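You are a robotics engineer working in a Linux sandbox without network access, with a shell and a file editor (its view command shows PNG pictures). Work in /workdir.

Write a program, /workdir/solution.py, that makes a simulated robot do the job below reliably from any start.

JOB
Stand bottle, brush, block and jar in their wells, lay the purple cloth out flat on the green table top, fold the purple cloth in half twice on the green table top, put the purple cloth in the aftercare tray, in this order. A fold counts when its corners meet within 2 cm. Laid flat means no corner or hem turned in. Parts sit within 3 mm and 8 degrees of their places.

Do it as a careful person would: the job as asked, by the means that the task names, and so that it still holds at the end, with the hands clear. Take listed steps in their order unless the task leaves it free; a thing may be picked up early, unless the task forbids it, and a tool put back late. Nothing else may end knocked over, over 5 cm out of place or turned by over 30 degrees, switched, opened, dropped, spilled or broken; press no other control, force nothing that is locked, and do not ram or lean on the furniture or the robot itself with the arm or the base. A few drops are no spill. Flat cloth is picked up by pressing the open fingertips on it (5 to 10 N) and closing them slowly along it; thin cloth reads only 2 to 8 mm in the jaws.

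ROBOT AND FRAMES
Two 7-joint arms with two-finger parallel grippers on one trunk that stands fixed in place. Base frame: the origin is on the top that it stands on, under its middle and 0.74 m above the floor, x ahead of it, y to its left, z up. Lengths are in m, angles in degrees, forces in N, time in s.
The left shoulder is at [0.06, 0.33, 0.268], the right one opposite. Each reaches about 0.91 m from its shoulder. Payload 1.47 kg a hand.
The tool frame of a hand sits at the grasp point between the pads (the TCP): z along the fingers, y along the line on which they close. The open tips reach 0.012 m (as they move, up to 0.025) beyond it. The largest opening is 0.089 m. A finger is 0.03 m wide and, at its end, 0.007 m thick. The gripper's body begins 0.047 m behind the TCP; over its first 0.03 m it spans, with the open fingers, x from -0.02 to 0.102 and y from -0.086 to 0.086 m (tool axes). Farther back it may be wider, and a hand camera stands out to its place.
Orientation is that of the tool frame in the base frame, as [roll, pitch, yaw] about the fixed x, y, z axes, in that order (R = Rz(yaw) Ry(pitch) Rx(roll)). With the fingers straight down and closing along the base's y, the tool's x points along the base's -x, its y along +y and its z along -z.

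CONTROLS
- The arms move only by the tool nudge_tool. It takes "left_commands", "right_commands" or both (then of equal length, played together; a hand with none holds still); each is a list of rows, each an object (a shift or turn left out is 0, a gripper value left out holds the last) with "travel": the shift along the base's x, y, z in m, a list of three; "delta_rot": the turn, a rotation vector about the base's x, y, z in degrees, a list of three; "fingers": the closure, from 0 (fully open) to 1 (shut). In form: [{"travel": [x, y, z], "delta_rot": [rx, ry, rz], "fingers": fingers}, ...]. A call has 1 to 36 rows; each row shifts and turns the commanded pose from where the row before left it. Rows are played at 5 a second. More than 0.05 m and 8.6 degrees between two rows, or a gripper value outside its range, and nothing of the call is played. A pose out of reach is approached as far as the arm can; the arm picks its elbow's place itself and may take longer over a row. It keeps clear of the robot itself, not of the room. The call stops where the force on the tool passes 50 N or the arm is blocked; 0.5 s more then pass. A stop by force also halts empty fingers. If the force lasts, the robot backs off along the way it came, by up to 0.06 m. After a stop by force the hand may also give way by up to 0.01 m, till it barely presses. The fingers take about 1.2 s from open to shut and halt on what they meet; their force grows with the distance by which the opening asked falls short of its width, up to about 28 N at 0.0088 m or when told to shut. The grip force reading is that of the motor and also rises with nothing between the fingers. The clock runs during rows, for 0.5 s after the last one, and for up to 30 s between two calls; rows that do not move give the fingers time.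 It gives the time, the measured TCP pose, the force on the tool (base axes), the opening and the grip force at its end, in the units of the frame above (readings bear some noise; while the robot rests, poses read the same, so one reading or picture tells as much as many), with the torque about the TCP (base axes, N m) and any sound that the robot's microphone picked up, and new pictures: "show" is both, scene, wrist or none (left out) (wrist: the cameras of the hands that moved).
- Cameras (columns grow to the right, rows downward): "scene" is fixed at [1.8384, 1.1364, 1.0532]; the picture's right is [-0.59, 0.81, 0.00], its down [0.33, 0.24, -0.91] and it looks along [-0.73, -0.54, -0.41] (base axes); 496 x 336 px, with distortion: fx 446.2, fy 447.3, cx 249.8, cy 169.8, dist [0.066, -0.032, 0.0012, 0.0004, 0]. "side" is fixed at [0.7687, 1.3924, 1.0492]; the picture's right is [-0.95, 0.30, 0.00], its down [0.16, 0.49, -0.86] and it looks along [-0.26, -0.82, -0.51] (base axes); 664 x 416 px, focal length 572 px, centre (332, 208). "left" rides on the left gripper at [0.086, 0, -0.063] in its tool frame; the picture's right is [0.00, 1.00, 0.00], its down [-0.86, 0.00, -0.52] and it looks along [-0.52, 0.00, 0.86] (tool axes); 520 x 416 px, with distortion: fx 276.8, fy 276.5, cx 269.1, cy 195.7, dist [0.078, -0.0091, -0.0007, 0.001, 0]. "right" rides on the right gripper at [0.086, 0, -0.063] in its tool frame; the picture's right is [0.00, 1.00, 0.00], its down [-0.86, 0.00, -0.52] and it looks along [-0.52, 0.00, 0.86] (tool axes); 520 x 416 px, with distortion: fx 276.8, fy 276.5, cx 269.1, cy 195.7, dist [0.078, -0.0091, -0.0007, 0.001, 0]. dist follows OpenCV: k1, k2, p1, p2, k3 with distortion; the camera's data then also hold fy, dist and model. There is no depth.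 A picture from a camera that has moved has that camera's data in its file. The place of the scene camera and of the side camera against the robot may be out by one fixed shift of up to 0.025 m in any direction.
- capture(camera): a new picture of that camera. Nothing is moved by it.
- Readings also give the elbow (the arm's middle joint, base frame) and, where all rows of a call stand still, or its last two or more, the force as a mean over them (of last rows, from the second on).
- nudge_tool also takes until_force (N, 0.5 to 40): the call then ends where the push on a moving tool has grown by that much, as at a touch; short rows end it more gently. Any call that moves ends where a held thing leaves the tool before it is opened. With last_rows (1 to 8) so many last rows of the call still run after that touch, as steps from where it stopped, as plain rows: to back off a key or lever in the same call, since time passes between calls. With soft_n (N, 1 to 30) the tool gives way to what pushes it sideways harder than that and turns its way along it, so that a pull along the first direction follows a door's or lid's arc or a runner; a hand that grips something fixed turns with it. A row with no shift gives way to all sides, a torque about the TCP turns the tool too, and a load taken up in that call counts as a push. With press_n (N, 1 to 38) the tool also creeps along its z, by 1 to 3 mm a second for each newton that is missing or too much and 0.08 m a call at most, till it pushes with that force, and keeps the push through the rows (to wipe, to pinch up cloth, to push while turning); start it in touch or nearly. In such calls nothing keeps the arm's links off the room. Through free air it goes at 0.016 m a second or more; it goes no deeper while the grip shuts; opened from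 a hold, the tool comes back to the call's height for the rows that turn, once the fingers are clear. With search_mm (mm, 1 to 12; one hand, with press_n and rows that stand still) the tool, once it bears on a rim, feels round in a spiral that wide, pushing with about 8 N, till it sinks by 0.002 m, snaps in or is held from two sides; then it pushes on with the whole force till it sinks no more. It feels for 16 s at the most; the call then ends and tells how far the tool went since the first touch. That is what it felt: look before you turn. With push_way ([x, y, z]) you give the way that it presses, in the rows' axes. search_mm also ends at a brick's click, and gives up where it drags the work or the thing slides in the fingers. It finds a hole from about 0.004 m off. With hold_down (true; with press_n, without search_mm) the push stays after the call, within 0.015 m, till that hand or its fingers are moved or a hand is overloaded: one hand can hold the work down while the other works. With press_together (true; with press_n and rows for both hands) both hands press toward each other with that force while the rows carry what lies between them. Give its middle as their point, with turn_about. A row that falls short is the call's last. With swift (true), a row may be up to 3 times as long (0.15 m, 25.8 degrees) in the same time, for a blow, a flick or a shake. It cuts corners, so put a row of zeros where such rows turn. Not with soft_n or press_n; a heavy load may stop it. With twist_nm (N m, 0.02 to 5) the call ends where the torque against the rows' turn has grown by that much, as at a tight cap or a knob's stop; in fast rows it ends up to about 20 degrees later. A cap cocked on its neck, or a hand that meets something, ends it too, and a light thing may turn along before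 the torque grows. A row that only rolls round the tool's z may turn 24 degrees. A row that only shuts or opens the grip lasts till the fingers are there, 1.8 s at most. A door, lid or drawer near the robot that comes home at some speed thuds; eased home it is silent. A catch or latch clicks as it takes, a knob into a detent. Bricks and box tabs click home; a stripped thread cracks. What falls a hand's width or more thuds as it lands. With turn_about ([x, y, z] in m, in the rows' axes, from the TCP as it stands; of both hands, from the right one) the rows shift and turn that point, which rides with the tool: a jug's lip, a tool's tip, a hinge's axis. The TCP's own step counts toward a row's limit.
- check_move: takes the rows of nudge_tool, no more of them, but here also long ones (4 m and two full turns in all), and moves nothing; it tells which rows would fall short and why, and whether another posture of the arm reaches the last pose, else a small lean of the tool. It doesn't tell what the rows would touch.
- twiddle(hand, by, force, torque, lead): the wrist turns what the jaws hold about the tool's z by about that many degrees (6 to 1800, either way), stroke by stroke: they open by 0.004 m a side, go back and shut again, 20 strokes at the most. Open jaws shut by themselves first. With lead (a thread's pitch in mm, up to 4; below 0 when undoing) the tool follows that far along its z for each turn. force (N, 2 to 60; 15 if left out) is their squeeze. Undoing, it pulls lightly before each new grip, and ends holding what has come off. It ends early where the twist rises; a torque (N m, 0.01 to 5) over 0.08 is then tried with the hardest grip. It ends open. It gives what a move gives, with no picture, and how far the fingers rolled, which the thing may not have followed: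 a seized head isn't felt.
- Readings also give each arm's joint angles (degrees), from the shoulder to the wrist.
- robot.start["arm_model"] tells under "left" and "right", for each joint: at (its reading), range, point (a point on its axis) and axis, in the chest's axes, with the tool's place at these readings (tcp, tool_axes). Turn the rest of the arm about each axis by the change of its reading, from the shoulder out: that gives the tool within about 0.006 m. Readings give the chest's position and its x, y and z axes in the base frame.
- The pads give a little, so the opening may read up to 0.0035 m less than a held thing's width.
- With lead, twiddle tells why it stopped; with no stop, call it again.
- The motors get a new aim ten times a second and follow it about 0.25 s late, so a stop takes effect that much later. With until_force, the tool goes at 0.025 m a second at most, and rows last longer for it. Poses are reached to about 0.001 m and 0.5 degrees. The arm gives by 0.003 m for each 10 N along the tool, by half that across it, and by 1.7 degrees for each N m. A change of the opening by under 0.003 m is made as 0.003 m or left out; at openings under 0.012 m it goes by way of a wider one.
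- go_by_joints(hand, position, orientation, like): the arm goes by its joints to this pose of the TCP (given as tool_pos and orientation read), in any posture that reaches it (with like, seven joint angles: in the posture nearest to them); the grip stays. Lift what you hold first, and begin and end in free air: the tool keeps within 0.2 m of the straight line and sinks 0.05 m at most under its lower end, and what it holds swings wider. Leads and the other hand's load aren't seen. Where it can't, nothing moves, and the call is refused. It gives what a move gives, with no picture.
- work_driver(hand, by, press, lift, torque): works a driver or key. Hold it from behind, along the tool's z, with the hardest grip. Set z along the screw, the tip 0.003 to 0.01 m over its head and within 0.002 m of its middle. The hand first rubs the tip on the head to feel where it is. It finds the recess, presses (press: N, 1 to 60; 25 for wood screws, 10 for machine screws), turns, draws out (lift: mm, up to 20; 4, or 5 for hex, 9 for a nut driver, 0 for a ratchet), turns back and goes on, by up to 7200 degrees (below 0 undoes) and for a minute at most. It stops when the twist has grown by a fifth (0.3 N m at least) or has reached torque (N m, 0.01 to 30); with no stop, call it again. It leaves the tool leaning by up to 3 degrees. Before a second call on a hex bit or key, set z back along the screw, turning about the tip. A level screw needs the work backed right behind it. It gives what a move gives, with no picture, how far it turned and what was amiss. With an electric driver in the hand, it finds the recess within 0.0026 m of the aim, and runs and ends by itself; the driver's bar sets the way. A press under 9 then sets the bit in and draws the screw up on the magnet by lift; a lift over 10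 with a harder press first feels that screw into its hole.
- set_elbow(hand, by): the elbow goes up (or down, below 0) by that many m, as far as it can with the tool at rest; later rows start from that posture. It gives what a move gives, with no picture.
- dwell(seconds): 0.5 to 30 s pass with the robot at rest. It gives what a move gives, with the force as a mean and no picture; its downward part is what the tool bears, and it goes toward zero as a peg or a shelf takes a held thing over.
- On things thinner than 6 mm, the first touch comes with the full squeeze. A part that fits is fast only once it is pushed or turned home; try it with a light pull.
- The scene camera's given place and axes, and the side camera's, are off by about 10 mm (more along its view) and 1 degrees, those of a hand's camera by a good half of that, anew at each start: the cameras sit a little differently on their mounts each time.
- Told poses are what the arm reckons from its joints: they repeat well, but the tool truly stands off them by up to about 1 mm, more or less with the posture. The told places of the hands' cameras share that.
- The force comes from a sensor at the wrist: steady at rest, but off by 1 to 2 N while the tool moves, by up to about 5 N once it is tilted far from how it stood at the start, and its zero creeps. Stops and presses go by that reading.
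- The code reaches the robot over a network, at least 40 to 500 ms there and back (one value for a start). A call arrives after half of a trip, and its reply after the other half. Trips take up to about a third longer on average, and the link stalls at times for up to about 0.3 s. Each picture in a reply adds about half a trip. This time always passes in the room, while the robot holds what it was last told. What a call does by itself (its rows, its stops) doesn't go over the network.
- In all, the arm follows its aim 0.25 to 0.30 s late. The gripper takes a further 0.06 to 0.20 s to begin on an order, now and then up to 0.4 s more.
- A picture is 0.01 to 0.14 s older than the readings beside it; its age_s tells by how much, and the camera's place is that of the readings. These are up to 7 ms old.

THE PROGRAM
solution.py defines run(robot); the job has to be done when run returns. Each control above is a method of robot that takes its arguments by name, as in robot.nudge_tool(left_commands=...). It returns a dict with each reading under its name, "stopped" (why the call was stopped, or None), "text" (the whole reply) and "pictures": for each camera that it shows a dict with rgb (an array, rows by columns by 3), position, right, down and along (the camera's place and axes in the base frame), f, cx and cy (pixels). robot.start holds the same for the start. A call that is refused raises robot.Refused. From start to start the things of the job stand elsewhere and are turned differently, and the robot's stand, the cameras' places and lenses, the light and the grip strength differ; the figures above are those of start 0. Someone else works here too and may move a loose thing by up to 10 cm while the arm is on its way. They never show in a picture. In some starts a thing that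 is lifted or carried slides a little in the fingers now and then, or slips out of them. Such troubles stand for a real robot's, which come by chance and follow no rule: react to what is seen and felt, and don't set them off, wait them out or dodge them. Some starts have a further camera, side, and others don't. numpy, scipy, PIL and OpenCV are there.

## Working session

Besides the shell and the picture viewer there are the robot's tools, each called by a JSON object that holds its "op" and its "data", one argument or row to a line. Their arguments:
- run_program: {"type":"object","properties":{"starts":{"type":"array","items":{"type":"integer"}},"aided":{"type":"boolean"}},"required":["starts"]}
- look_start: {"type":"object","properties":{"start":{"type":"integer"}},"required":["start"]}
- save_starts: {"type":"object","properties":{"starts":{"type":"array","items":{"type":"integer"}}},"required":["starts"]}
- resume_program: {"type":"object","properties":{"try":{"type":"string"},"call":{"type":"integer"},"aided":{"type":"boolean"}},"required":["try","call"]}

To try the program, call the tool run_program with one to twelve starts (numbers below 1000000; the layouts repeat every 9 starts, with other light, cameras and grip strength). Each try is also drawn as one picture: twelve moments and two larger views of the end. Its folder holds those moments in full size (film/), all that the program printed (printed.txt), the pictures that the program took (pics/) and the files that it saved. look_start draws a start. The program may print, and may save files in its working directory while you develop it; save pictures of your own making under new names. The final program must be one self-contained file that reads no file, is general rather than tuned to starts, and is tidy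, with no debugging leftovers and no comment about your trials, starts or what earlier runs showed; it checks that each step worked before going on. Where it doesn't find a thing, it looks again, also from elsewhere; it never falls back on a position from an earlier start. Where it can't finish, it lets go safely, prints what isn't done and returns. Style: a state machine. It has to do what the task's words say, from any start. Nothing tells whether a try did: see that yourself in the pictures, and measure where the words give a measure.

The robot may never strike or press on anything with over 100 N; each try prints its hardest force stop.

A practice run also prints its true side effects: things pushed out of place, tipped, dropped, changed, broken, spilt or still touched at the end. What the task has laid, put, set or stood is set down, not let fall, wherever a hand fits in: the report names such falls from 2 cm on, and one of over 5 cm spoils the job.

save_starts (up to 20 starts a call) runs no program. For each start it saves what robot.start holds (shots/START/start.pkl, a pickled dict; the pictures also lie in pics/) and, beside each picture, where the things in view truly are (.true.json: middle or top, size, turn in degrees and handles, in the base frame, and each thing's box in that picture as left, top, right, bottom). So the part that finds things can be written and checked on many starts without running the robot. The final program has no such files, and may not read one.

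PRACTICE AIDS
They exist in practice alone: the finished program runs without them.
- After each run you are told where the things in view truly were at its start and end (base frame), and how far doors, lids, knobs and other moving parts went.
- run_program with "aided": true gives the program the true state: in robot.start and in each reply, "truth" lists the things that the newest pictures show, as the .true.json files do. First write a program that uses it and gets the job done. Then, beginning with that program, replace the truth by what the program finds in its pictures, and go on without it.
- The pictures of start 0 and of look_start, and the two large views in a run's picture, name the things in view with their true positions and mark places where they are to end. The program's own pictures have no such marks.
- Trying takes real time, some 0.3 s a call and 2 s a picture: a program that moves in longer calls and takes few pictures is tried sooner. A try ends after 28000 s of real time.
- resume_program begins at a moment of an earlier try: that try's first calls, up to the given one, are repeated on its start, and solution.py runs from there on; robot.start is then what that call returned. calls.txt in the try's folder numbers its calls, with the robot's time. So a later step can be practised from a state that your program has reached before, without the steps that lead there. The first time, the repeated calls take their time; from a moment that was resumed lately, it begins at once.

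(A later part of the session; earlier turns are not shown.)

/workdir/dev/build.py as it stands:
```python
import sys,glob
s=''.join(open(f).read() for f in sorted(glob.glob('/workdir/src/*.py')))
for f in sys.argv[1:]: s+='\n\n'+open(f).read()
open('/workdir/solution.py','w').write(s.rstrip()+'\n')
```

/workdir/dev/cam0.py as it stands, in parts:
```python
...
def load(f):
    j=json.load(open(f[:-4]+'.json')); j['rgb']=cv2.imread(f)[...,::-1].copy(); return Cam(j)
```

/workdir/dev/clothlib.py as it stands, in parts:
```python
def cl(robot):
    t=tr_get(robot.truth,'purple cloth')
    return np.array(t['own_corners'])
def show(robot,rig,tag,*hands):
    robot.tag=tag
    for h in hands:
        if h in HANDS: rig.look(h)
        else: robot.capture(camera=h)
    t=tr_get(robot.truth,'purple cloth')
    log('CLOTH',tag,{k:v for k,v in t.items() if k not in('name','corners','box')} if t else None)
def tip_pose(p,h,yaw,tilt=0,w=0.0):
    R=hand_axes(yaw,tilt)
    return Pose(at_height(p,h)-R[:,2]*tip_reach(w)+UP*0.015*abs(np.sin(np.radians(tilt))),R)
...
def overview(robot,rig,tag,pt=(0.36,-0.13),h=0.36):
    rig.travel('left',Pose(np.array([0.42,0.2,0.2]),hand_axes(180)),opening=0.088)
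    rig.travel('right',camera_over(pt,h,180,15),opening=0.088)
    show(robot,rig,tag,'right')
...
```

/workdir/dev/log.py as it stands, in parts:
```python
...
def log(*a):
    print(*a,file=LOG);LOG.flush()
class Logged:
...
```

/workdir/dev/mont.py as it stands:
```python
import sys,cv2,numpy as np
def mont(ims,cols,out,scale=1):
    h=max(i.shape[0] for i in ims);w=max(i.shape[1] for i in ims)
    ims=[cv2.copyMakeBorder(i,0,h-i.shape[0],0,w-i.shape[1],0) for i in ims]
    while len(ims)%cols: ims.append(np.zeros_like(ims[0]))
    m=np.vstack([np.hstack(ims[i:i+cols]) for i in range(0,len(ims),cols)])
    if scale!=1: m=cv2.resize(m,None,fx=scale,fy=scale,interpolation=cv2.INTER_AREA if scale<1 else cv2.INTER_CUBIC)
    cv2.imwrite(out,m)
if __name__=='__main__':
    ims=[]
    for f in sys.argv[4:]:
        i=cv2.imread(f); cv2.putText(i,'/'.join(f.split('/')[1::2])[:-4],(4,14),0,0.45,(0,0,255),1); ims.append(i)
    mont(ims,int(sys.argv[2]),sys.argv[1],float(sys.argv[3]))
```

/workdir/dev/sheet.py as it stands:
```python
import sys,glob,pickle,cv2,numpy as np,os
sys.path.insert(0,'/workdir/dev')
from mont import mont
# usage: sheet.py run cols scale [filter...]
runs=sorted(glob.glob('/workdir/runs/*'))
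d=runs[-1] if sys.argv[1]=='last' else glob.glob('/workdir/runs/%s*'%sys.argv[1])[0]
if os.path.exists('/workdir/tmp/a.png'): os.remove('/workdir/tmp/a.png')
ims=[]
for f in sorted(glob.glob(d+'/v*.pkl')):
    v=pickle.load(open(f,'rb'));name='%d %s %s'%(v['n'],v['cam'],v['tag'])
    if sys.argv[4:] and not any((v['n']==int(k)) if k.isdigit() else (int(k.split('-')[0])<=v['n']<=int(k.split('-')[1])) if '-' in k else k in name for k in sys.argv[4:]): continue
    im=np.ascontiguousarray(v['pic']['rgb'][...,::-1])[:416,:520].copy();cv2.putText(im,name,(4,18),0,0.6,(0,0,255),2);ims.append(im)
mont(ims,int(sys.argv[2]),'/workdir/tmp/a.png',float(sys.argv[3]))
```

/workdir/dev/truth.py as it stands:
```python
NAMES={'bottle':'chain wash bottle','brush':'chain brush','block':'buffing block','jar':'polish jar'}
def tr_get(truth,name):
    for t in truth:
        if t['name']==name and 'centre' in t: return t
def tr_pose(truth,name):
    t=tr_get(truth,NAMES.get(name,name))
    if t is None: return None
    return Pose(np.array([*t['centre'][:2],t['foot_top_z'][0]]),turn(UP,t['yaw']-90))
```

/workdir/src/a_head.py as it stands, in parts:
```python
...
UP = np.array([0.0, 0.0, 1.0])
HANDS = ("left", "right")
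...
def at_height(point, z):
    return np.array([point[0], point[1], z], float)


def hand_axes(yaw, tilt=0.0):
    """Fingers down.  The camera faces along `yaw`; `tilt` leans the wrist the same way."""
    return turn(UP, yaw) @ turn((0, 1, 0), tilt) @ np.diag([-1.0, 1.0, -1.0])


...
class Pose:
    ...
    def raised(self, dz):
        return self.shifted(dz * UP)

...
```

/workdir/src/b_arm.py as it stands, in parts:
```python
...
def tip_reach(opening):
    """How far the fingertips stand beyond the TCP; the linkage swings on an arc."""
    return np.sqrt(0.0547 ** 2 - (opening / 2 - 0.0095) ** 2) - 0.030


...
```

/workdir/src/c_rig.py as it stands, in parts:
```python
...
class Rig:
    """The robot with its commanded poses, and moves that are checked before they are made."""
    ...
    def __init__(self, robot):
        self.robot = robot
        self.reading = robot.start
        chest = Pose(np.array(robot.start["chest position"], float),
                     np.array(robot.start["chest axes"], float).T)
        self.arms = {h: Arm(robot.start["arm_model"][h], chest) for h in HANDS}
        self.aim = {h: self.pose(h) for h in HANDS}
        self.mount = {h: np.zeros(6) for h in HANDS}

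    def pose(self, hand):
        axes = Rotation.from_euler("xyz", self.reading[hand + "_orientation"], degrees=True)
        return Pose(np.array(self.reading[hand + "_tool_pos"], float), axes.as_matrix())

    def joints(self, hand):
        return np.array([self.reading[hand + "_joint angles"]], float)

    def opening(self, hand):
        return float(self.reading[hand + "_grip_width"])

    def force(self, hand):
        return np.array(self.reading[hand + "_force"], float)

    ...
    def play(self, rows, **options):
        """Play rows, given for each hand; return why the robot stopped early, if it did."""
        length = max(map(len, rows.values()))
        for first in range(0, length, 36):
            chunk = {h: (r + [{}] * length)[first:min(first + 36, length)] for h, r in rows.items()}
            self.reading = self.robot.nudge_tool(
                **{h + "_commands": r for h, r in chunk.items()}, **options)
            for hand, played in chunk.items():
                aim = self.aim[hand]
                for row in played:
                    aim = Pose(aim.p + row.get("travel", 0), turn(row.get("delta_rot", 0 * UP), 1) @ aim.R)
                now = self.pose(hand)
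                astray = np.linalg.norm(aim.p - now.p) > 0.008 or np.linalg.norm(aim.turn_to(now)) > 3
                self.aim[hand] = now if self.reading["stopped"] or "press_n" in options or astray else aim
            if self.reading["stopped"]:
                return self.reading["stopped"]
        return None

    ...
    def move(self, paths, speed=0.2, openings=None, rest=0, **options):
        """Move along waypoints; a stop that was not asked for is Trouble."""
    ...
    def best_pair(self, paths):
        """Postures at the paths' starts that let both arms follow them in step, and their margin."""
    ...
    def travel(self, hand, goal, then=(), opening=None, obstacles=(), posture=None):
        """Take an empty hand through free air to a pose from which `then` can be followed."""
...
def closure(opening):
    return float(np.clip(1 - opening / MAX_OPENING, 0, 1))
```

```bash
cd /workdir && cat > dev/off.py <<'E'
import sys,glob,pickle,time
exec(''.join(open(f).read() for f in sorted(glob.glob('/workdir/src/*.py'))))
exec(open('/workdir/dev/truth.py').read())
class Fake:
    Refused=Exception
    def __init__(s,n=0): s.start=pickle.load(open('/workdir/shots/%d/start.pkl'%n,'rb'))
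np.set_printoptions(precision=3,suppress=True,linewidth=170)
E
cat > tmp/r1.py <<'E'
exec(open('/workdir/dev/off.py').read());exec(open('/workdir/dev/clothlib.py').read())
rig=Rig(Fake())
def test(name,A,B,way,yaws):
  for ha,hb in (('left','right'),('right','left')):
    for ya in yaws:
      for yb in yaws:
        P={ha:[tip_pose(np.add(A,(dx,dy)),h,ya) for dx,dy,h in way],hb:[tip_pose(np.add(B,(dx,dy)),h,yb) for dx,dy,h in way]}
        t=time.time();q,m=rig.best_pair(P)
        print(name,'A=',ha,ya,yb,'%.3f'%m,'%.1fs'%(time.time()-t),q and {h:q[h].round() for h in q})
test('leftedge',(0.21,0.285),(0.45,0.31),[(0,0,0.1),(0,0,0),(0,-0.05,0.1),(0,-0.2,0.24),(0,-0.3,0.22),(0,-0.55,0.0)],(0,180))
test('leftedge+',(0.21,0.285),(0.45,0.31),[(0,0,0.1),(0,0,0),(0,-0.05,0.1),(0,-0.2,0.24),(0,-0.58,0.22),(0,-0.33,0.0)],(0,180))
test('rightedge',(0.22,0.16),(0.44,0.18),[(0,0,0.1),(0,0,0),(0,-0.05,0.1),(0,-0.1,0.24),(0,-0.2,0.22),(0,-0.42,0.0)],(0,180))
test('fold',(0.24,-0.04),(0.48,-0.04),[(0,0,0.1),(0,0,0),(0,-0.1,0.1),(0,-0.2,0.0)],(0,180))
E
python3 tmp/r1.py
```

```text
leftedge A= left 0 0 -1.000 0.1s None
leftedge A= left 0 180 -1.000 0.1s None
leftedge A= left 180 0 -1.000 0.1s None
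leftedge A= left 180 180 -1.000 0.1s None
leftedge A= right 0 0 -0.035 0.3s {'left': array([  22.,   -6.,  -19.,  142.,   -3.,   44., -175.]), 'right': array([ 48.,  45.,  41.,  80., -30.,  66., -87.])}
leftedge A= right 0 180 -0.035 0.3s {'left': array([  7.,  -6.,  -4., 142.,  -1.,  44.,   3.]), 'right': array([ 48.,  45.,  41.,  80., -30.,  66., -87.])}
leftedge A= right 180 0 -0.034 0.2s {'left': array([  22.,   -6.,  -19.,  142.,   -3.,   44., -175.]), 'right': array([ 47.,  46.,  43.,  80., -32.,  67.,  94.])}
leftedge A= right 180 180 -0.034 0.3s {'left': array([  7.,  -6.,  -4., 142.,  -1.,  44.,   3.]), 'right': array([ 47.,  46.,  43.,  80., -32.,  67.,  94.])}
leftedge+ A= left 0 0 -1.000 0.2s None
leftedge+ A= left 0 180 -1.000 0.2s None
leftedge+ A= left 180 0 -1.000 0.2s None
leftedge+ A= left 180 180 -1.000 0.2s None
leftedge+ A= right 0 0 -1.000 0.3s {'left': array([  22.,   -6.,  -19.,  142.,   -3.,   44., -175.]), 'right': array([ 48.,  45.,  41.,  80., -30.,  66., -87.])}
leftedge+ A= right 0 180 -1.000 0.3s {'left': array([  7.,  -6.,  -4., 142.,  -1.,  44.,   3.]), 'right': array([ 48.,  45.,  41.,  80., -30.,  66., -87.])}
leftedge+ A= right 180 0 -1.000 0.3s {'left': array([  22.,   -6.,  -19.,  142.,   -3.,   44., -175.]), 'right': array([-61., -90.,  74.,  76.,  93., 105.,  43.])}
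leftedge+ A= right 180 180 -1.000 0.3s {'left': array([  7.,  -6.,  -4., 142.,  -1.,  44.,   3.]), 'right': array([-61., -90.,  74.,  76.,  93., 105.,  43.])}
rightedge A= left 0 0 0.024 0.2s {'left': array([-61.,  98., 117., 163., -67., 106., -76.]), 'right': array([  20.,   50.,   51.,   78.,  -40.,   70., -106.])}
rightedge A= left 0 180 0.024 0.2s {'left': array([-61.,  98., 117., 163., -67., 106., -76.]), 'right': array([ 24.,  46.,  43.,  79., -32.,  67.,  71.])}
rightedge A= left 180 0 -0.015 0.2s {'left': array([ 32., -44.,  17., 170.,  14.,  54.,  36.]), 'right': array([  18.,   52.,   55.,   78.,  -43.,   72., -104.])}
rightedge A= left 180 180 0.023 0.2s {'left': array([-75.,  75., 121., 165., -56.,  83.,  93.]), 'right': array([ 24.,  46.,  43.,  79., -32.,  67.,  71.])}
rightedge A= right 0 0 0.021 0.3s {'left': array([ -69.,   41.,   96.,  135.,  -48.,   61., -123.]), 'right': array([ 43.,  59.,  62.,  72., 129., -77., 103.])}
rightedge A= right 0 180 0.002 0.3s {'left': array([ 41.,  -3., -19., 139.,  -1.,  44.,  23.]), 'right': array([ 43.,  59.,  62.,  72., 129., -77., 103.])}
rightedge A= right 180 0 -0.015 0.3s {'left': array([  29.,   -3.,   -7.,  139.,   -0.,   44., -158.]), 'right': array([ 42.,  61.,  66.,  72., 125., -79., -75.])}
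rightedge A= right 180 180 0.004 0.3s {'left': array([ 41.,  -3., -19., 139.,  -1.,  44.,  23.]), 'right': array([ 42.,  61.,  66.,  72., 126., -79., -76.])}
fold A= left 0 0 0.033 0.2s {'left': array([  47.,   -2.,   17.,  138.,    1.,   44., -117.]), 'right': array([  4.,  60.,  65.,  74., 127., -78.,  68.])}
fold A= left 0 180 0.049 0.2s {'left': array([  47.,   -2.,   17.,  138.,    1.,   44., -117.]), 'right': array([-18.,  26.,  58., 115., -27.,  54.,  54.])}
fold A= left 180 0 -0.000 0.2s {'left': array([ 40.,  -2.,  24., 138.,   1.,  44.,  63.]), 'right': array([  4.,  60.,  65.,  74., 127., -78.,  68.])}
fold A= left 180 180 0.049 0.2s {'left': array([ 40.,  -2.,  24., 138.,   1.,  44.,  63.]), 'right': array([-18.,  26.,  58., 115., -27.,  54.,  54.])}
fold A= right 0 0 0.036 0.2s {'left': array([  38.,   23.,    4.,  104.,   -2.,   53., -137.]), 'right': array([ -1.,  29.,  75., 123., 145., -54.,  94.])}
fold A= right 0 180 0.027 0.2s {'left': array([ 47.,  23.,  -6., 104.,   3.,  53.,  39.]), 'right': array([ -1.,  29.,  75., 123., 145., -54.,  94.])}
fold A= right 180 0 -0.001 0.2s {'left': array([  38.,   23.,    4.,  104.,   -2.,   53., -137.]), 'right': array([ 15., -21.,  44., 151.,  20.,  46.,  43.])}
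fold A= right 180 180 0.025 0.2s {'left': array([ 47.,  23.,  -6., 104.,   3.,  53.,  39.]), 'right': array([ -1.,  28.,  74., 123., 146., -54., -86.])}
```

```bash
cd /workdir && cat >> dev/clothlib.py <<'E'
def pinch2(rig,inward,w=0.02,f=7,steps=6,share=0.5):
    """inward: dict hand->unit vector"""
    for hand in inward:
        f0=rig.force(hand)
        rig.move({hand:[rig.aim[hand].raised(-0.06)]},0.025,until_force=5)
        for _ in range(8):
            rig.play({hand:[{}]*3},press_n=f)
            if (rig.force(hand)-f0)[2]>0.65*f: break
        rows=[{'fingers':closure(x),'travel':(inward[hand]*w*share/steps).tolist()} for x in np.linspace(w,0,steps+1)[1:]]
        rig.play({hand:rows+[{}]},press_n=f)
        rig.move({hand:[rig.aim[hand].raised(0.004)]},0.05)
def release(rig,outward,w=0.02,steps=3,share=0.5):
    rig.play({h:[{'fingers':closure(x),'travel':(o*w*share/steps).tolist()} for x in np.linspace(0,w,steps+1)[1:]]+[{}]*2 for h,o in outward.items()})
def tip(pose,w=0): return pose.p+pose.R[:,2]*tip_reach(w)
def plan_pair(rig,A,B,yawsA,yawsB,way):
    best=None
    for ha,hb in (('left','right'),('right','left')):
        for ya in yawsA:
            for yb in yawsB:
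                P={ha:[tip_pose(a,a[2],ya+da,0) for a,b,da,db in way],hb:[tip_pose(b,b[2],yb+db,0) for a,b,da,db in way]}
                q,m=rig.best_pair(P)
                if q is None: continue
                merit=min(m,0.03)-2e-5*sum(np.linalg.norm(q[h]-rig.joints(h)[0]) for h in HANDS)
                if best is None or merit>best[0]: best=(merit,m,q,P,ha,hb)
    log('pair',best[1],best[2],best[4]);return best[2:]
E
cat > dev/t_c5.py <<'E'
def run(robot):
    robot=Logged(robot);rig=Rig(robot)
    show(robot,rig,'start','left')
    C=cl(robot);w=0.02;Y=np.array([0,1.,0]);X=np.array([1.,0,0])
    A=at_height(C[3]+0.017*X+(0.005+w/2)*Y,0);B=at_height(C[0]-0.017*X+(0.005+w/2)*Y,0)
    s=np.linalg.norm(A-B)
    def bar(x,y,z): return (np.array([x-s/2,y,z]),np.array([x+s/2,y,z]),0,0)
    way=[(A+0.15*UP,B+0.15*UP,0,0),(A+0.02*UP,B+0.02*UP,0,0),(A+0.05*UP,B+0.05*UP,0,0),bar(0.36,0.08,0.16),bar(0.37,-0.02,0.16),bar(0.37,-0.18,0.06),bar(0.37,-0.235,0.003)]
    q,P,ha,hb=plan_pair(rig,A,B,(0,180),(0,180),way)
    rig.travel('left',Pose(np.array([0.42,0.40,0.2]),hand_axes(180)),opening=w)
    for h in ('right','left'):
        rig.travel(h,P[h][1],P[h][2:] if 0 else [],opening=w,posture=q[h])
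    show(robot,rig,'hover','left','right','scene')
    pinch2(rig,{h:Y for h in HANDS},w)
    rig.move({h:P[h][2:3] for h in HANDS},0.08,rest=2)
    show(robot,rig,'up','left','right')
    rig.move({h:P[h][3:5] for h in HANDS},0.1,rest=2)
    show(robot,rig,'mid','left','scene')
    rig.move({h:P[h][5:] for h in HANDS},0.1,rest=2)
    show(robot,rig,'down','left','right')
    release(rig,{h:-Y for h in HANDS},w)
    rig.move({h:[rig.aim[h].raised(0.05)] for h in HANDS},0.08)
    show(robot,rig,'open','left')
    overview(robot,rig,'flat')
E
python3 dev/build.py dev/log.py dev/truth.py dev/clothlib.py dev/t_c5.py
```

```text
(no output)
```

{"op": "resume_program", "data": {
  "try": "005_start0",
  "call": 85,
  "aided": true
}}

```text
start 0: the program crashed; ended at 184 s after 10 calls; force stops 0; side effects: none; picture: runs/012_start0/film.png
truly, at the start (base frame, m): aftercare tray middle [0.339, -0.394, 0.014], turned 86.0 degrees; chain wash bottle middle [0.187, -0.213, 0.04], turned 103.0 degrees; chain brush middle [0.267, -0.153, 0.038], turned 98.0 degrees; buffing block middle [0.357, -0.254, 0.03], turned 100.0 degrees; polish jar middle [0.466, -0.193, 0.021], turned 91.0 degrees; purple cloth middle [0.341, 0.232, 0.013], its own corners [[0.457, 0.168, 0.001], [0.467, 0.328, 0.003], [0.196, 0.3, 0.001], [0.206, 0.143, 0.007]], 62% lying open; green table top top [0.185, -0.072, 0.0], turned -90.0 degrees; aftercare tray top [0.371, -0.396, 0.004], turned -94.0 degrees; wooden tray middle [0.228, 0.145, 0.009], turned 85.0 degrees
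truly, at the end (base frame, m): aftercare tray middle [0.338, -0.395, 0.014], turned 85.0 degrees; chain wash bottle middle [0.241, -0.455, 0.044], turned 57.0 degrees; chain brush middle [0.245, -0.412, 0.042], turned 78.0 degrees; buffing block middle [0.247, -0.375, 0.034], turned 86.0 degrees; polish jar middle [0.252, -0.327, 0.025], turned 91.0 degrees; purple cloth middle [0.341, 0.232, 0.013], its own corners [[0.457, 0.168, 0.001], [0.467, 0.328, 0.003], [0.196, 0.3, 0.001], [0.206, 0.143, 0.007]], 62% lying open; green table top top [0.185, -0.072, 0.0], turned -90.0 degrees; aftercare tray top [0.37, -0.398, 0.004], turned -95.0 degrees; wooden tray middle [0.228, 0.145, 0.009], turned 85.0 degrees; battery pack middle [0.27, 0.468, 0.025], turned 90.0 degrees; red lead middle [0.385, 0.538, 0.003]; yellow lead middle [0.465, 0.538, 0.003]; lens stand middle [0.269, 0.57, 0.055], turned 90.0 degrees; yellow plug middle [0.445, 0.661, 0.007], turned 14.0 degrees; red plug middle [0.405, 0.671, 0.007], turned 8.0 degrees; red plug middle [0.365, 0.671, 0.007], turned 170.0 degrees
Traceback (most recent call last):
  File "solution.py", line 749, in run
    rig.travel(h,P[h][1],P[h][2:] if 0 else [],opening=w,posture=q[h])
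    ~~~~~~~~~~^^^^^^^^^^^^^^^^^^^^^^^^^^^^^^^^^^^^^^^^^^^^^^^^^^^^^^^^
  File "solution.py", line 421, in travel
    self.swing(hand, high[1], posture)
    ~~~~~~~~~~^^^^^^^^^^^^^^^^^^^^^^^^
  File "solution.py", line 448, in swing
    raise Trouble(f"the {hand} arm cannot change its posture")
<run_path>.Trouble: the left arm cannot change its posture
```

```bash
cd /workdir; cat $(ls -d runs/* | tail -1)/log.txt | cut -c1-260; python3 dev/sheet.py last 4 0.9
```

```text
  #1 capture left start
CLOTH start {'centre': [0.341, 0.232, 0.013], 'top_z': 0.038, 'own_corners': [[0.457, 0.168, 0.001], [0.467, 0.328, 0.003], [0.196, 0.3, 0.001], [0.206, 0.143, 0.007]], 'lies_open': 0.62}
pair 0.027686145149473134 {'left': array([ -72.66917086,   44.69498268,  104.81005879,  131.57870169,
        -46.24525266,   70.28588196, -122.86115941]), 'right': array([ 45.71731185,  53.90708861,  58.03601927,  66.19656488,
       136.06789279, -81.15692743,  97.4808413 ])} right
  #2 176s nudge  l p[0.4196, 0.4003, 0.1996] F[-0.3, -0.2, 0.5] w0.0196 q[24, -21, -32, 140, -13, 59, 0]  
  #3 181s go_by  r p[0.2222, 0.1581, 0.17] F[-0.1, 0.3, 0.1] w0.0492 q[46, 53, 57, 67, 137, -80, 97]  
  #4 183s nudge  r p[0.2237, 0.1585, 0.0434] F[-0.2, -0.2, 0.1] w0.0205 q[46, 61, 51, 75, 132, -66, 101]  
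  REFUSED go_by_joints it found no way there; nothing moved
  REFUSED go_by_joints it found no way there; nothing moved
  REFUSED go_by_joints it found no way there; nothing moved
  REFUSED go_by_joints it found no way there; nothing moved
  REFUSED go_by_joints it found no way there; nothing moved
  REFUSED go_by_joints it found no way there; nothing moved
```

View /workdir/tmp/a.png

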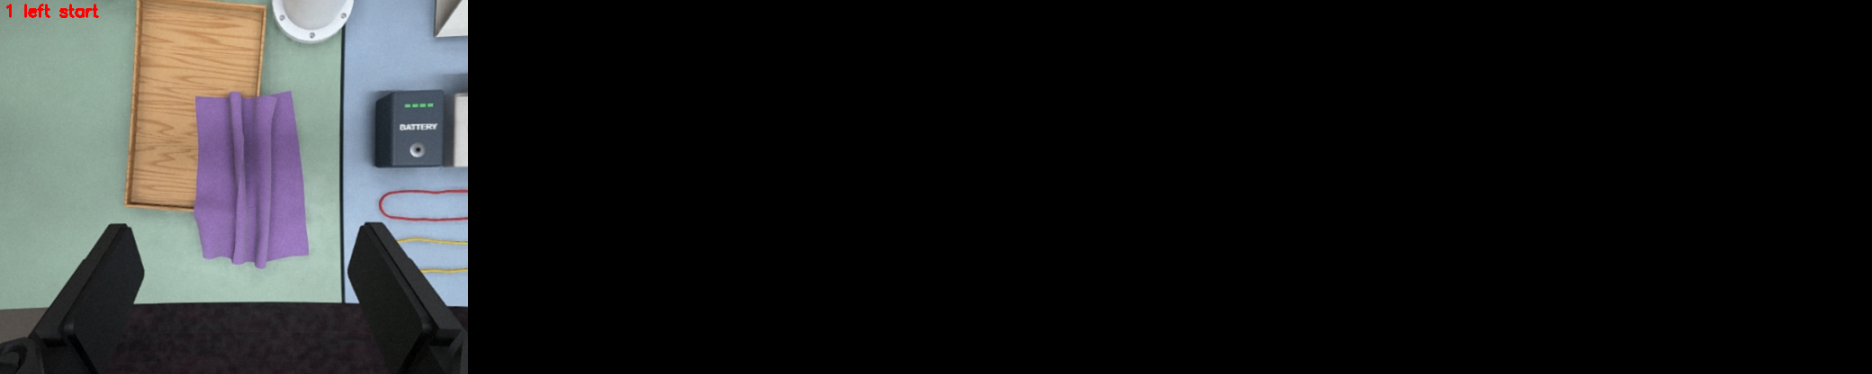

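```bash
cd /workdir && cat > dev/t_c5.py <<'E'
def run(robot):
    robot=Logged(robot);rig=Rig(robot)
    show(robot,rig,'start','left')
    C=cl(robot);w=0.02;Y=np.array([0,1.,0]);X=np.array([1.,0,0])
    A=np.array([0.32,0.152+0.006+w/2,0])
    way=[tip_pose(A,0.03,180),tip_pose(A,0.05,180),tip_pose((0.36,0.0),0.06,180),tip_pose((0.37,-0.18),0.04,180),tip_pose((0.37,-0.25),0.004,180)]
    rig.travel('right',Pose(np.array([0.40,-0.45,0.22]),hand_axes(180)),opening=0.088)
    rig.travel('left',way[0],way[1:],opening=w)
    show(robot,rig,'hover','left')
    pinch2(rig,{'left':Y},w)
    rig.move({'left':way[1:2]},0.08,rest=2)
    show(robot,rig,'up','left')
    rig.move({'left':way[2:]},0.1,rest=2)
    show(robot,rig,'down','left')
    release(rig,{'left':-Y},w)
    rig.move({'left':[rig.aim['left'].raised(0.05)]},0.08)
    show(robot,rig,'open','left')
    overview(robot,rig,'flat')
E
python3 dev/build.py dev/log.py dev/truth.py dev/clothlib.py dev/t_c5.py
cat > dev/last.sh <<'E'
#!/bin/bash
cd /workdir; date; cat $(ls -d runs/* | tail -1)/log.txt | grep -E "${1:-.}" | sed 's/ q\[[^]]*\]//g' | cut -c1-250; python3 dev/sheet.py last ${2:-4} ${3:-0.9}
E
chmod +x dev/last.sh
```

```text
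(no output)
```

{"op": "resume_program", "data": {
  "try": "005_start0",
  "call": 85,
  "aided": true
}}

```text
start 0: the program ran to its end; ended at 207 s after 19 calls; force stops 0; side effects: none; picture: runs/013_start0/film.png
truly, at the start (base frame, m): aftercare tray middle [0.339, -0.394, 0.014], turned 86.0 degrees; chain wash bottle middle [0.187, -0.213, 0.04], turned 103.0 degrees; chain brush middle [0.267, -0.153, 0.038], turned 98.0 degrees; buffing block middle [0.357, -0.254, 0.03], turned 100.0 degrees; polish jar middle [0.466, -0.193, 0.021], turned 91.0 degrees; purple cloth middle [0.341, 0.232, 0.013], its own corners [[0.457, 0.168, 0.001], [0.467, 0.328, 0.003], [0.196, 0.3, 0.001], [0.206, 0.143, 0.007]], 62% lying open; green table top top [0.185, -0.072, 0.0], turned -90.0 degrees; aftercare tray top [0.371, -0.396, 0.004], turned -94.0 degrees; wooden tray middle [0.228, 0.145, 0.009], turned 85.0 degrees
truly, at the end (base frame, m): aftercare tray middle [0.338, -0.395, 0.014], turned 85.0 degrees; chain wash bottle middle [0.241, -0.455, 0.044], turned 57.0 degrees; chain brush middle [0.245, -0.412, 0.042], turned 78.0 degrees; buffing block middle [0.247, -0.375, 0.034], turned 86.0 degrees; polish jar middle [0.252, -0.327, 0.025], turned 91.0 degrees; purple cloth middle [0.341, 0.234, 0.013], its own corners [[0.454, 0.167, 0.001], [0.467, 0.328, 0.003], [0.196, 0.3, 0.001], [0.215, 0.144, 0.007]], 60% lying open; green table top top [0.185, -0.072, 0.0], turned -90.0 degrees; aftercare tray top [0.37, -0.398, 0.004], turned -95.0 degrees; wooden tray middle [0.228, 0.145, 0.009], turned 85.0 degrees; battery pack middle [0.27, 0.468, 0.025], turned 90.0 degrees; red lead middle [0.385, 0.538, 0.003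]; yellow lead middle [0.465, 0.538, 0.003]; lens stand middle [0.269, 0.57, 0.055], turned 90.0 degrees
```

```bash
/workdir/dev/last.sh . 3 1
```

```text
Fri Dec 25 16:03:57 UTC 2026
  #1 capture left start
CLOTH start {'centre': [0.341, 0.232, 0.013], 'top_z': 0.038, 'own_corners': [[0.457, 0.168, 0.001], [0.467, 0.328, 0.003], [0.196, 0.3, 0.001], [0.206, 0.143, 0.007]], 'lies_open': 0.62}
  #2 174s nudge  r p[0.4011, -0.4487, 0.2199] F[-0.1, -0.1, -0.1] w0.0883  
  #3 180s nudge  l p[0.3197, 0.1671, 0.0542] F[-0.3, -0.3, 0.4] w0.0200  
  #4 capture left hover
CLOTH hover {'centre': [0.341, 0.232, 0.013], 'top_z': 0.038, 'own_corners': [[0.457, 0.168, 0.001], [0.467, 0.328, 0.003], [0.196, 0.3, 0.001], [0.206, 0.143, 0.007]], 'lies_open': 0.62}
  #5 182s nudge {'until_force': 5} l p[0.3207, 0.1669, 0.0325] F[-0.2, -0.1, 2.1] w0.0200 STOP stopped in row 7 (left hand): the force on the tool changed by as much as was asked 
  #6 183s nudge {'press_n': 7} l p[0.3204, 0.1667, 0.0321] F[-1.1, 0.1, 7.5] w0.0200  
  #7 185s nudge {'press_n': 7} l p[0.3205, 0.1759, 0.0315] F[-0.8, -1.9, 7.3] w0.0000  
  #8 186s nudge  l p[0.3196, 0.1769, 0.0324] F[-0.3, -0.1, 0.2] w0.0000  
  #9 188s nudge  l p[0.3197, 0.1697, 0.0709] F[-0.2, -0.1, 0.5] w0.0000  
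  #10 capture left up
CLOTH up {'centre': [0.341, 0.234, 0.013], 'top_z': 0.04, 'own_corners': [[0.454, 0.167, 0.001], [0.467, 0.328, 0.003], [0.196, 0.3, 0.001], [0.215, 0.144, 0.007]], 'lies_open': 0.6}
  #11 194s nudge  l p[0.37, -0.249, 0.0258] F[0.3, 0.3, 1.8] w0.0000  
  #12 capture left down
CLOTH down {'centre': [0.341, 0.234, 0.013], 'top_z': 0.04, 'own_corners': [[0.454, 0.167, 0.001], [0.467, 0.328, 0.003], [0.196, 0.3, 0.001], [0.215, 0.144, 0.007]], 'lies_open': 0.6}
  #13 196s nudge  l p[0.3699, -0.2583, 0.0263] F[-0.6, 1.6, 3.2] w0.0196  
  #14 198s nudge  l p[0.3691, -0.2588, 0.0747] F[-0.3, 0.2, 0.0] w0.0196  
  #15 capture left open
CLOTH open {'centre': [0.341, 0.234, 0.013], 'top_z': 0.04, 'own_corners': [[0.454, 0.167, 0.001], [0.467, 0.328, 0.003], [0.196, 0.3, 0.001], [0.215, 0.144, 0.007]], 'lies_open': 0.6}
  #16 202s nudge  l p[0.4196, 0.201, 0.1971] F[-0.2, 0.0, 0.3] w0.0876  
  #17 205s go_by  r p[0.3979, -0.1301, 0.2768] F[0.0, -0.3, 0.0] w0.0883  
  #18 206s nudge  r p[0.3967, -0.1301, 0.2765] F[-0.3, -0.3, 0.0] w0.0883  
  #19 capture right flat
CLOTH flat {'centre': [0.341, 0.234, 0.013], 'top_z': 0.04, 'own_corners': [[0.454, 0.167, 0.001], [0.467, 0.328, 0.003], [0.196, 0.3, 0.001], [0.215, 0.144, 0.007]], 'lies_open': 0.6}
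```

View /workdir/tmp/a.png

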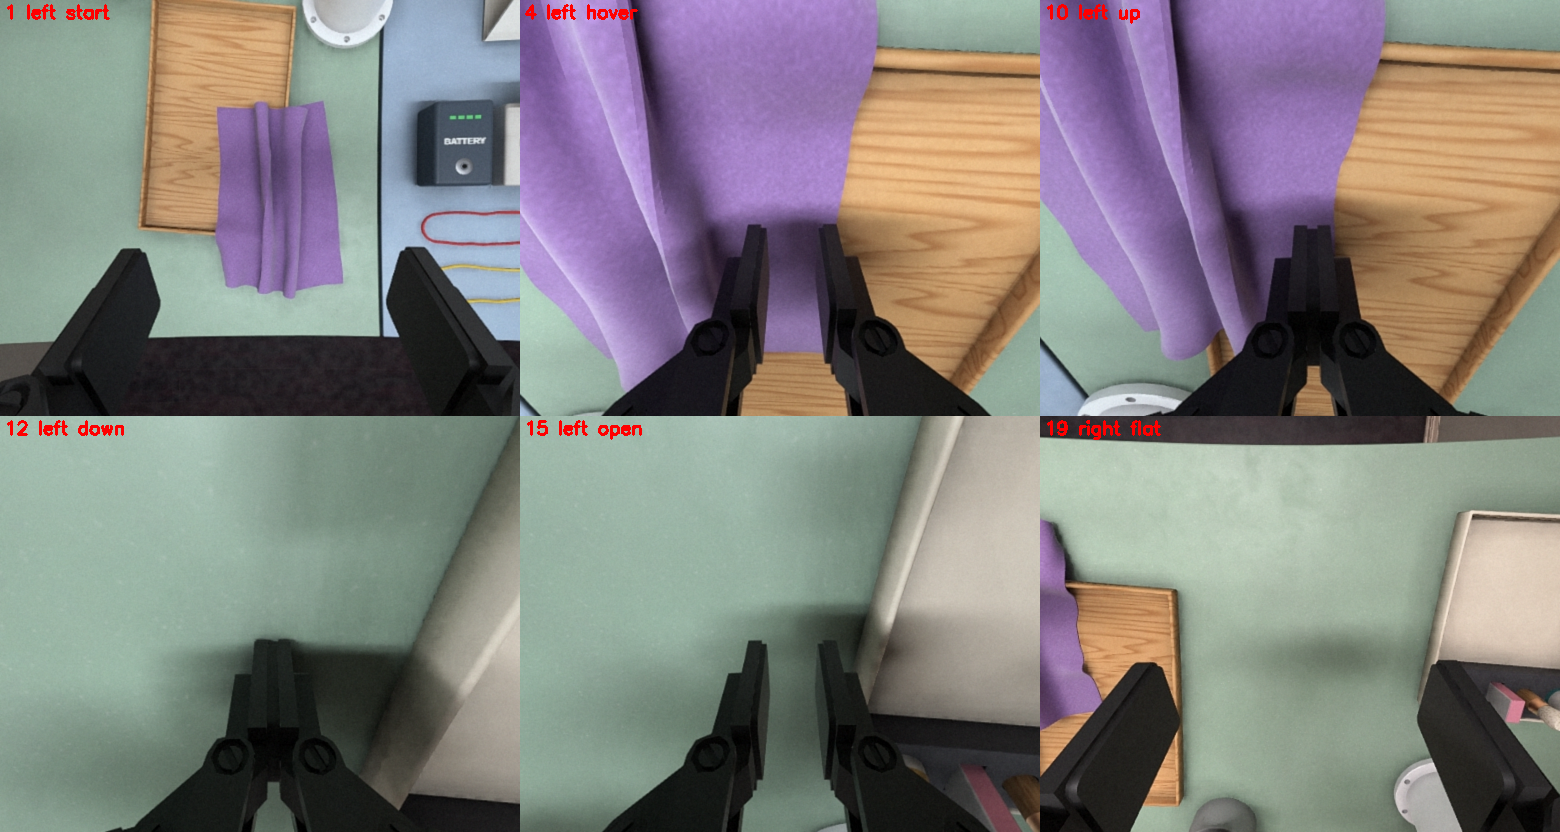

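```bash
cd /workdir && python3 - <<'E'
s=open('src/c_rig.py').read()
s=s.replace('''                self.aim[hand] = now if self.reading["stopped"] or "press_n" in options or astray else aim
''','''                pressing = bool(self.reading["stopped"]) or "press_n" in options
                self.aim[hand] = now if pressing or astray or self.pressed[hand] else aim
                self.pressed[hand] = pressing
''').replace('''        self.mount = {''','''        self.pressed = dict.fromkeys(HANDS, False)
        self.mount = {''')
open('src/c_rig.py','w').write(s)
E
tail -3 runs/011_start0/calls.txt
cat > dev/t_c6.py <<'E'
def run(robot):
    robot=Logged(robot);rig=Rig(robot)
    Y=np.array([0,1.,0]);X=np.array([1.,0,0])
    rig.travel('right',Pose(np.array([0.40,-0.45,0.22]),hand_axes(180)),opening=0.088)
    for w,out,share in [(0.026,0.005,0.5),(0.03,0.005,0.5),(0.036,0.005,0.5),(0.03,0.005,0),(0.03,-0.003,0),(0.036,-0.01,-0.5),(0.03,-0.003,0.5)]:
        show(robot,rig,'pre','left')
        C=cl(robot);c=C[1]
        A=c-0.017*X-(out+w/2)*Y
        rig.travel('left',tip_pose(A,0.012,180),[],opening=w)
        pinch2(rig,{'left':-Y},w,share=share,steps=8)
        z=rig.aim['left'].p[2]
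        rig.move({'left':[rig.aim['left'].raised(0.03)]},0.08,rest=2)
        show(robot,rig,'up %s %s %s'%(w,out,share),'left')
        log('RES',w,out,share,'open',rig.opening('left'),'corner-tip',(cl(robot)[1]-tip(rig.pose('left'))).round(3))
        rig.move({'left':[rig.aim['left'].raised(-0.028)]},0.08,rest=1)
        release(rig,{'left':Y},w,share=share)
        rig.move({'left':[rig.aim['left'].raised(0.03)]},0.08)
        show(robot,rig,'after','left')
        log('RES moved',(cl(robot)[1]-c).round(3))
E
python3 dev/build.py dev/log.py dev/truth.py dev/clothlib.py dev/t_c6.py
```

```text
120 230.3 s go_by_joints
121 231.8 s nudge_tool
122 232.0 s capture
```

{"op": "resume_program", "data": {
  "try": "011_start0",
  "call": 122,
  "aided": true
}}

```text
start 0: the program ran to its end; ended at 348 s after 85 calls; force stops 0; side effects: none; picture: runs/014_start0/film.png
truly, at the start (base frame, m): aftercare tray middle [0.339, -0.394, 0.014], turned 86.0 degrees; chain wash bottle middle [0.187, -0.213, 0.04], turned 103.0 degrees; chain brush middle [0.267, -0.153, 0.038], turned 98.0 degrees; buffing block middle [0.357, -0.254, 0.03], turned 100.0 degrees; polish jar middle [0.466, -0.193, 0.021], turned 91.0 degrees; purple cloth middle [0.341, 0.232, 0.013], its own corners [[0.457, 0.168, 0.001], [0.467, 0.328, 0.003], [0.196, 0.3, 0.001], [0.206, 0.143, 0.007]], 62% lying open; green table top top [0.185, -0.072, 0.0], turned -90.0 degrees; aftercare tray top [0.371, -0.396, 0.004], turned -94.0 degrees; wooden tray middle [0.228, 0.145, 0.009], turned 85.0 degrees
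truly, at the end (base frame, m): aftercare tray middle [0.338, -0.395, 0.014], turned 85.0 degrees; chain wash bottle middle [0.241, -0.455, 0.044], turned 57.0 degrees; chain brush middle [0.245, -0.412, 0.042], turned 78.0 degrees; buffing block middle [0.247, -0.375, 0.034], turned 86.0 degrees; polish jar middle [0.252, -0.327, 0.025], turned 91.0 degrees; purple cloth middle [0.414, -0.159, 0.005], its own corners [[0.517, -0.31, 0.001], [0.534, -0.122, 0.001], [0.299, -0.011, 0.001], [0.337, -0.26, 0.002]], 81% lying open; green table top top [0.185, -0.072, 0.0], turned -90.0 degrees; aftercare tray top [0.37, -0.398, 0.004], turned -95.0 degrees; wooden tray middle [0.228, 0.145, 0.009], turned 85.0 degrees
```

```bash
/workdir/dev/last.sh 'RES|STOP.*left the' 4 0.9;  cd /workdir; python3 dev/sheet.py last 4 0.8 up after
```

```text
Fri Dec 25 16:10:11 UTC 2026
RES 0.026 0.005 0.5 open 0.0023 corner-tip [ 0.007  0.012 -0.01 ]
RES moved [-0.007  0.003 -0.001]
RES 0.03 0.005 0.5 open 0.0028 corner-tip [ 0.016  0.001 -0.009]
RES moved [ 0.006 -0.033  0.   ]
RES 0.036 0.005 0.5 open 0.0023 corner-tip [ 0.015 -0.018 -0.022]
RES moved [-0.018 -0.051  0.   ]
RES 0.03 0.005 0 open 0.0 corner-tip [ 0.032  0.013 -0.032]
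RES moved [0.023 0.013 0.   ]
RES 0.03 -0.003 0 open 0.0032 corner-tip [ 0.018 -0.014 -0.023]
RES moved [ 0.    -0.021  0.001]
RES 0.036 -0.01 -0.5 open 0.0023 corner-tip [ 0.02  -0.016 -0.032]
RES moved [ 0.    -0.001 -0.001]
RES 0.03 -0.003 0.5 open 0.0021 corner-tip [ 0.023 -0.005 -0.032]
RES moved [ 0.014 -0.002  0.   ]
```

View /workdir/tmp/a.png

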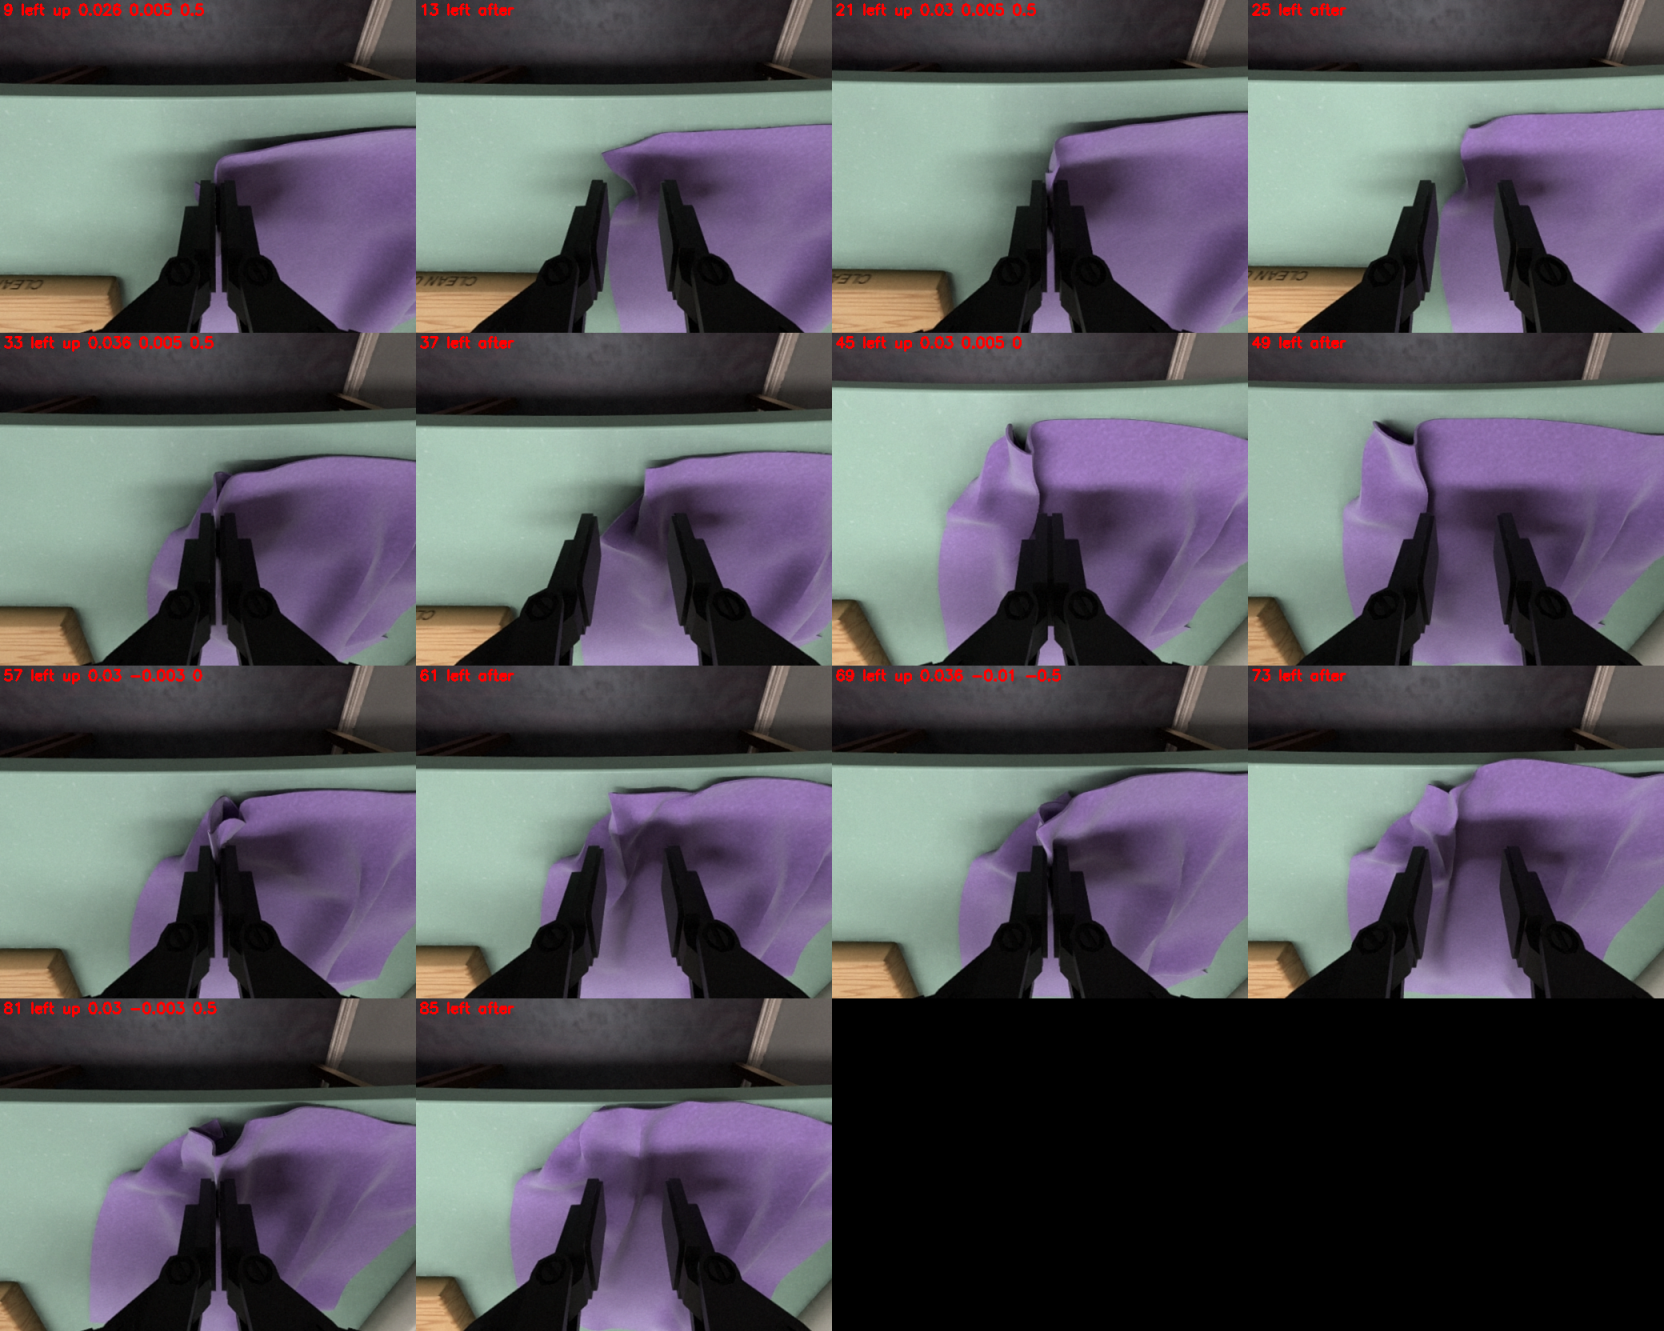

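```bash
cd /workdir && cat >> dev/clothlib.py <<'E'
def spread(rig,outward,w=0.03,steps=5,share=0.5,f=3):
    rig.play({h:[{}]*2+[{'fingers':closure(x),'travel':(o*w*share/steps).tolist()} for x in np.linspace(0,w,steps+1)[1:]]+[{}] for h,o in outward.items()},press_n=f)
E
sed -i 's/w=0.02;Y/w=0.032;Y/; s/pinch2(rig,{.left.:Y},w)/pinch2(rig,{"left":Y},w,steps=8)/; s/release(rig/spread(rig/; s/(0.37,-0.25),0.004/(0.38,-0.24),0.004/' dev/t_c5.py
python3 dev/build.py dev/log.py dev/truth.py dev/clothlib.py dev/t_c5.py
```

```text
(no output)
```

{"op": "resume_program", "data": {
  "try": "005_start0",
  "call": 85,
  "aided": true
}}

```text
start 0: the program ran to its end; ended at 207 s after 19 calls; force stops 0; side effects: none; picture: runs/015_start0/film.png
truly, at the start (base frame, m): aftercare tray middle [0.339, -0.394, 0.014], turned 86.0 degrees; chain wash bottle middle [0.187, -0.213, 0.04], turned 103.0 degrees; chain brush middle [0.267, -0.153, 0.038], turned 98.0 degrees; buffing block middle [0.357, -0.254, 0.03], turned 100.0 degrees; polish jar middle [0.466, -0.193, 0.021], turned 91.0 degrees; purple cloth middle [0.341, 0.232, 0.013], its own corners [[0.457, 0.168, 0.001], [0.467, 0.328, 0.003], [0.196, 0.3, 0.001], [0.206, 0.143, 0.007]], 62% lying open; green table top top [0.185, -0.072, 0.0], turned -90.0 degrees; aftercare tray top [0.371, -0.396, 0.004], turned -94.0 degrees; wooden tray middle [0.228, 0.145, 0.009], turned 85.0 degrees
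truly, at the end (base frame, m): aftercare tray middle [0.338, -0.395, 0.014], turned 85.0 degrees; chain wash bottle middle [0.241, -0.455, 0.044], turned 57.0 degrees; chain brush middle [0.245, -0.412, 0.042], turned 78.0 degrees; buffing block middle [0.247, -0.375, 0.034], turned 86.0 degrees; polish jar middle [0.252, -0.327, 0.025], turned 91.0 degrees; purple cloth middle [0.388, -0.144, 0.003], its own corners [[0.487, -0.175, 0.001], [0.507, -0.005, 0.003], [0.231, -0.035, 0.001], [0.362, -0.21, 0.001]], 86% lying open; green table top top [0.185, -0.072, 0.0], turned -90.0 degrees; aftercare tray top [0.37, -0.398, 0.004], turned -95.0 degrees; wooden tray middle [0.228, 0.145, 0.009], turned 85.0 degrees; battery pack middle [0.27, 0.468, 0.025], turned 90.0 degrees; red lead middle [0.385, 0.538, 0.003]; yellow lead middle [0.465, 0.538, 0.003]; lens stand middle [0.269, 0.57, 0.055], turned 90.0 degrees
```

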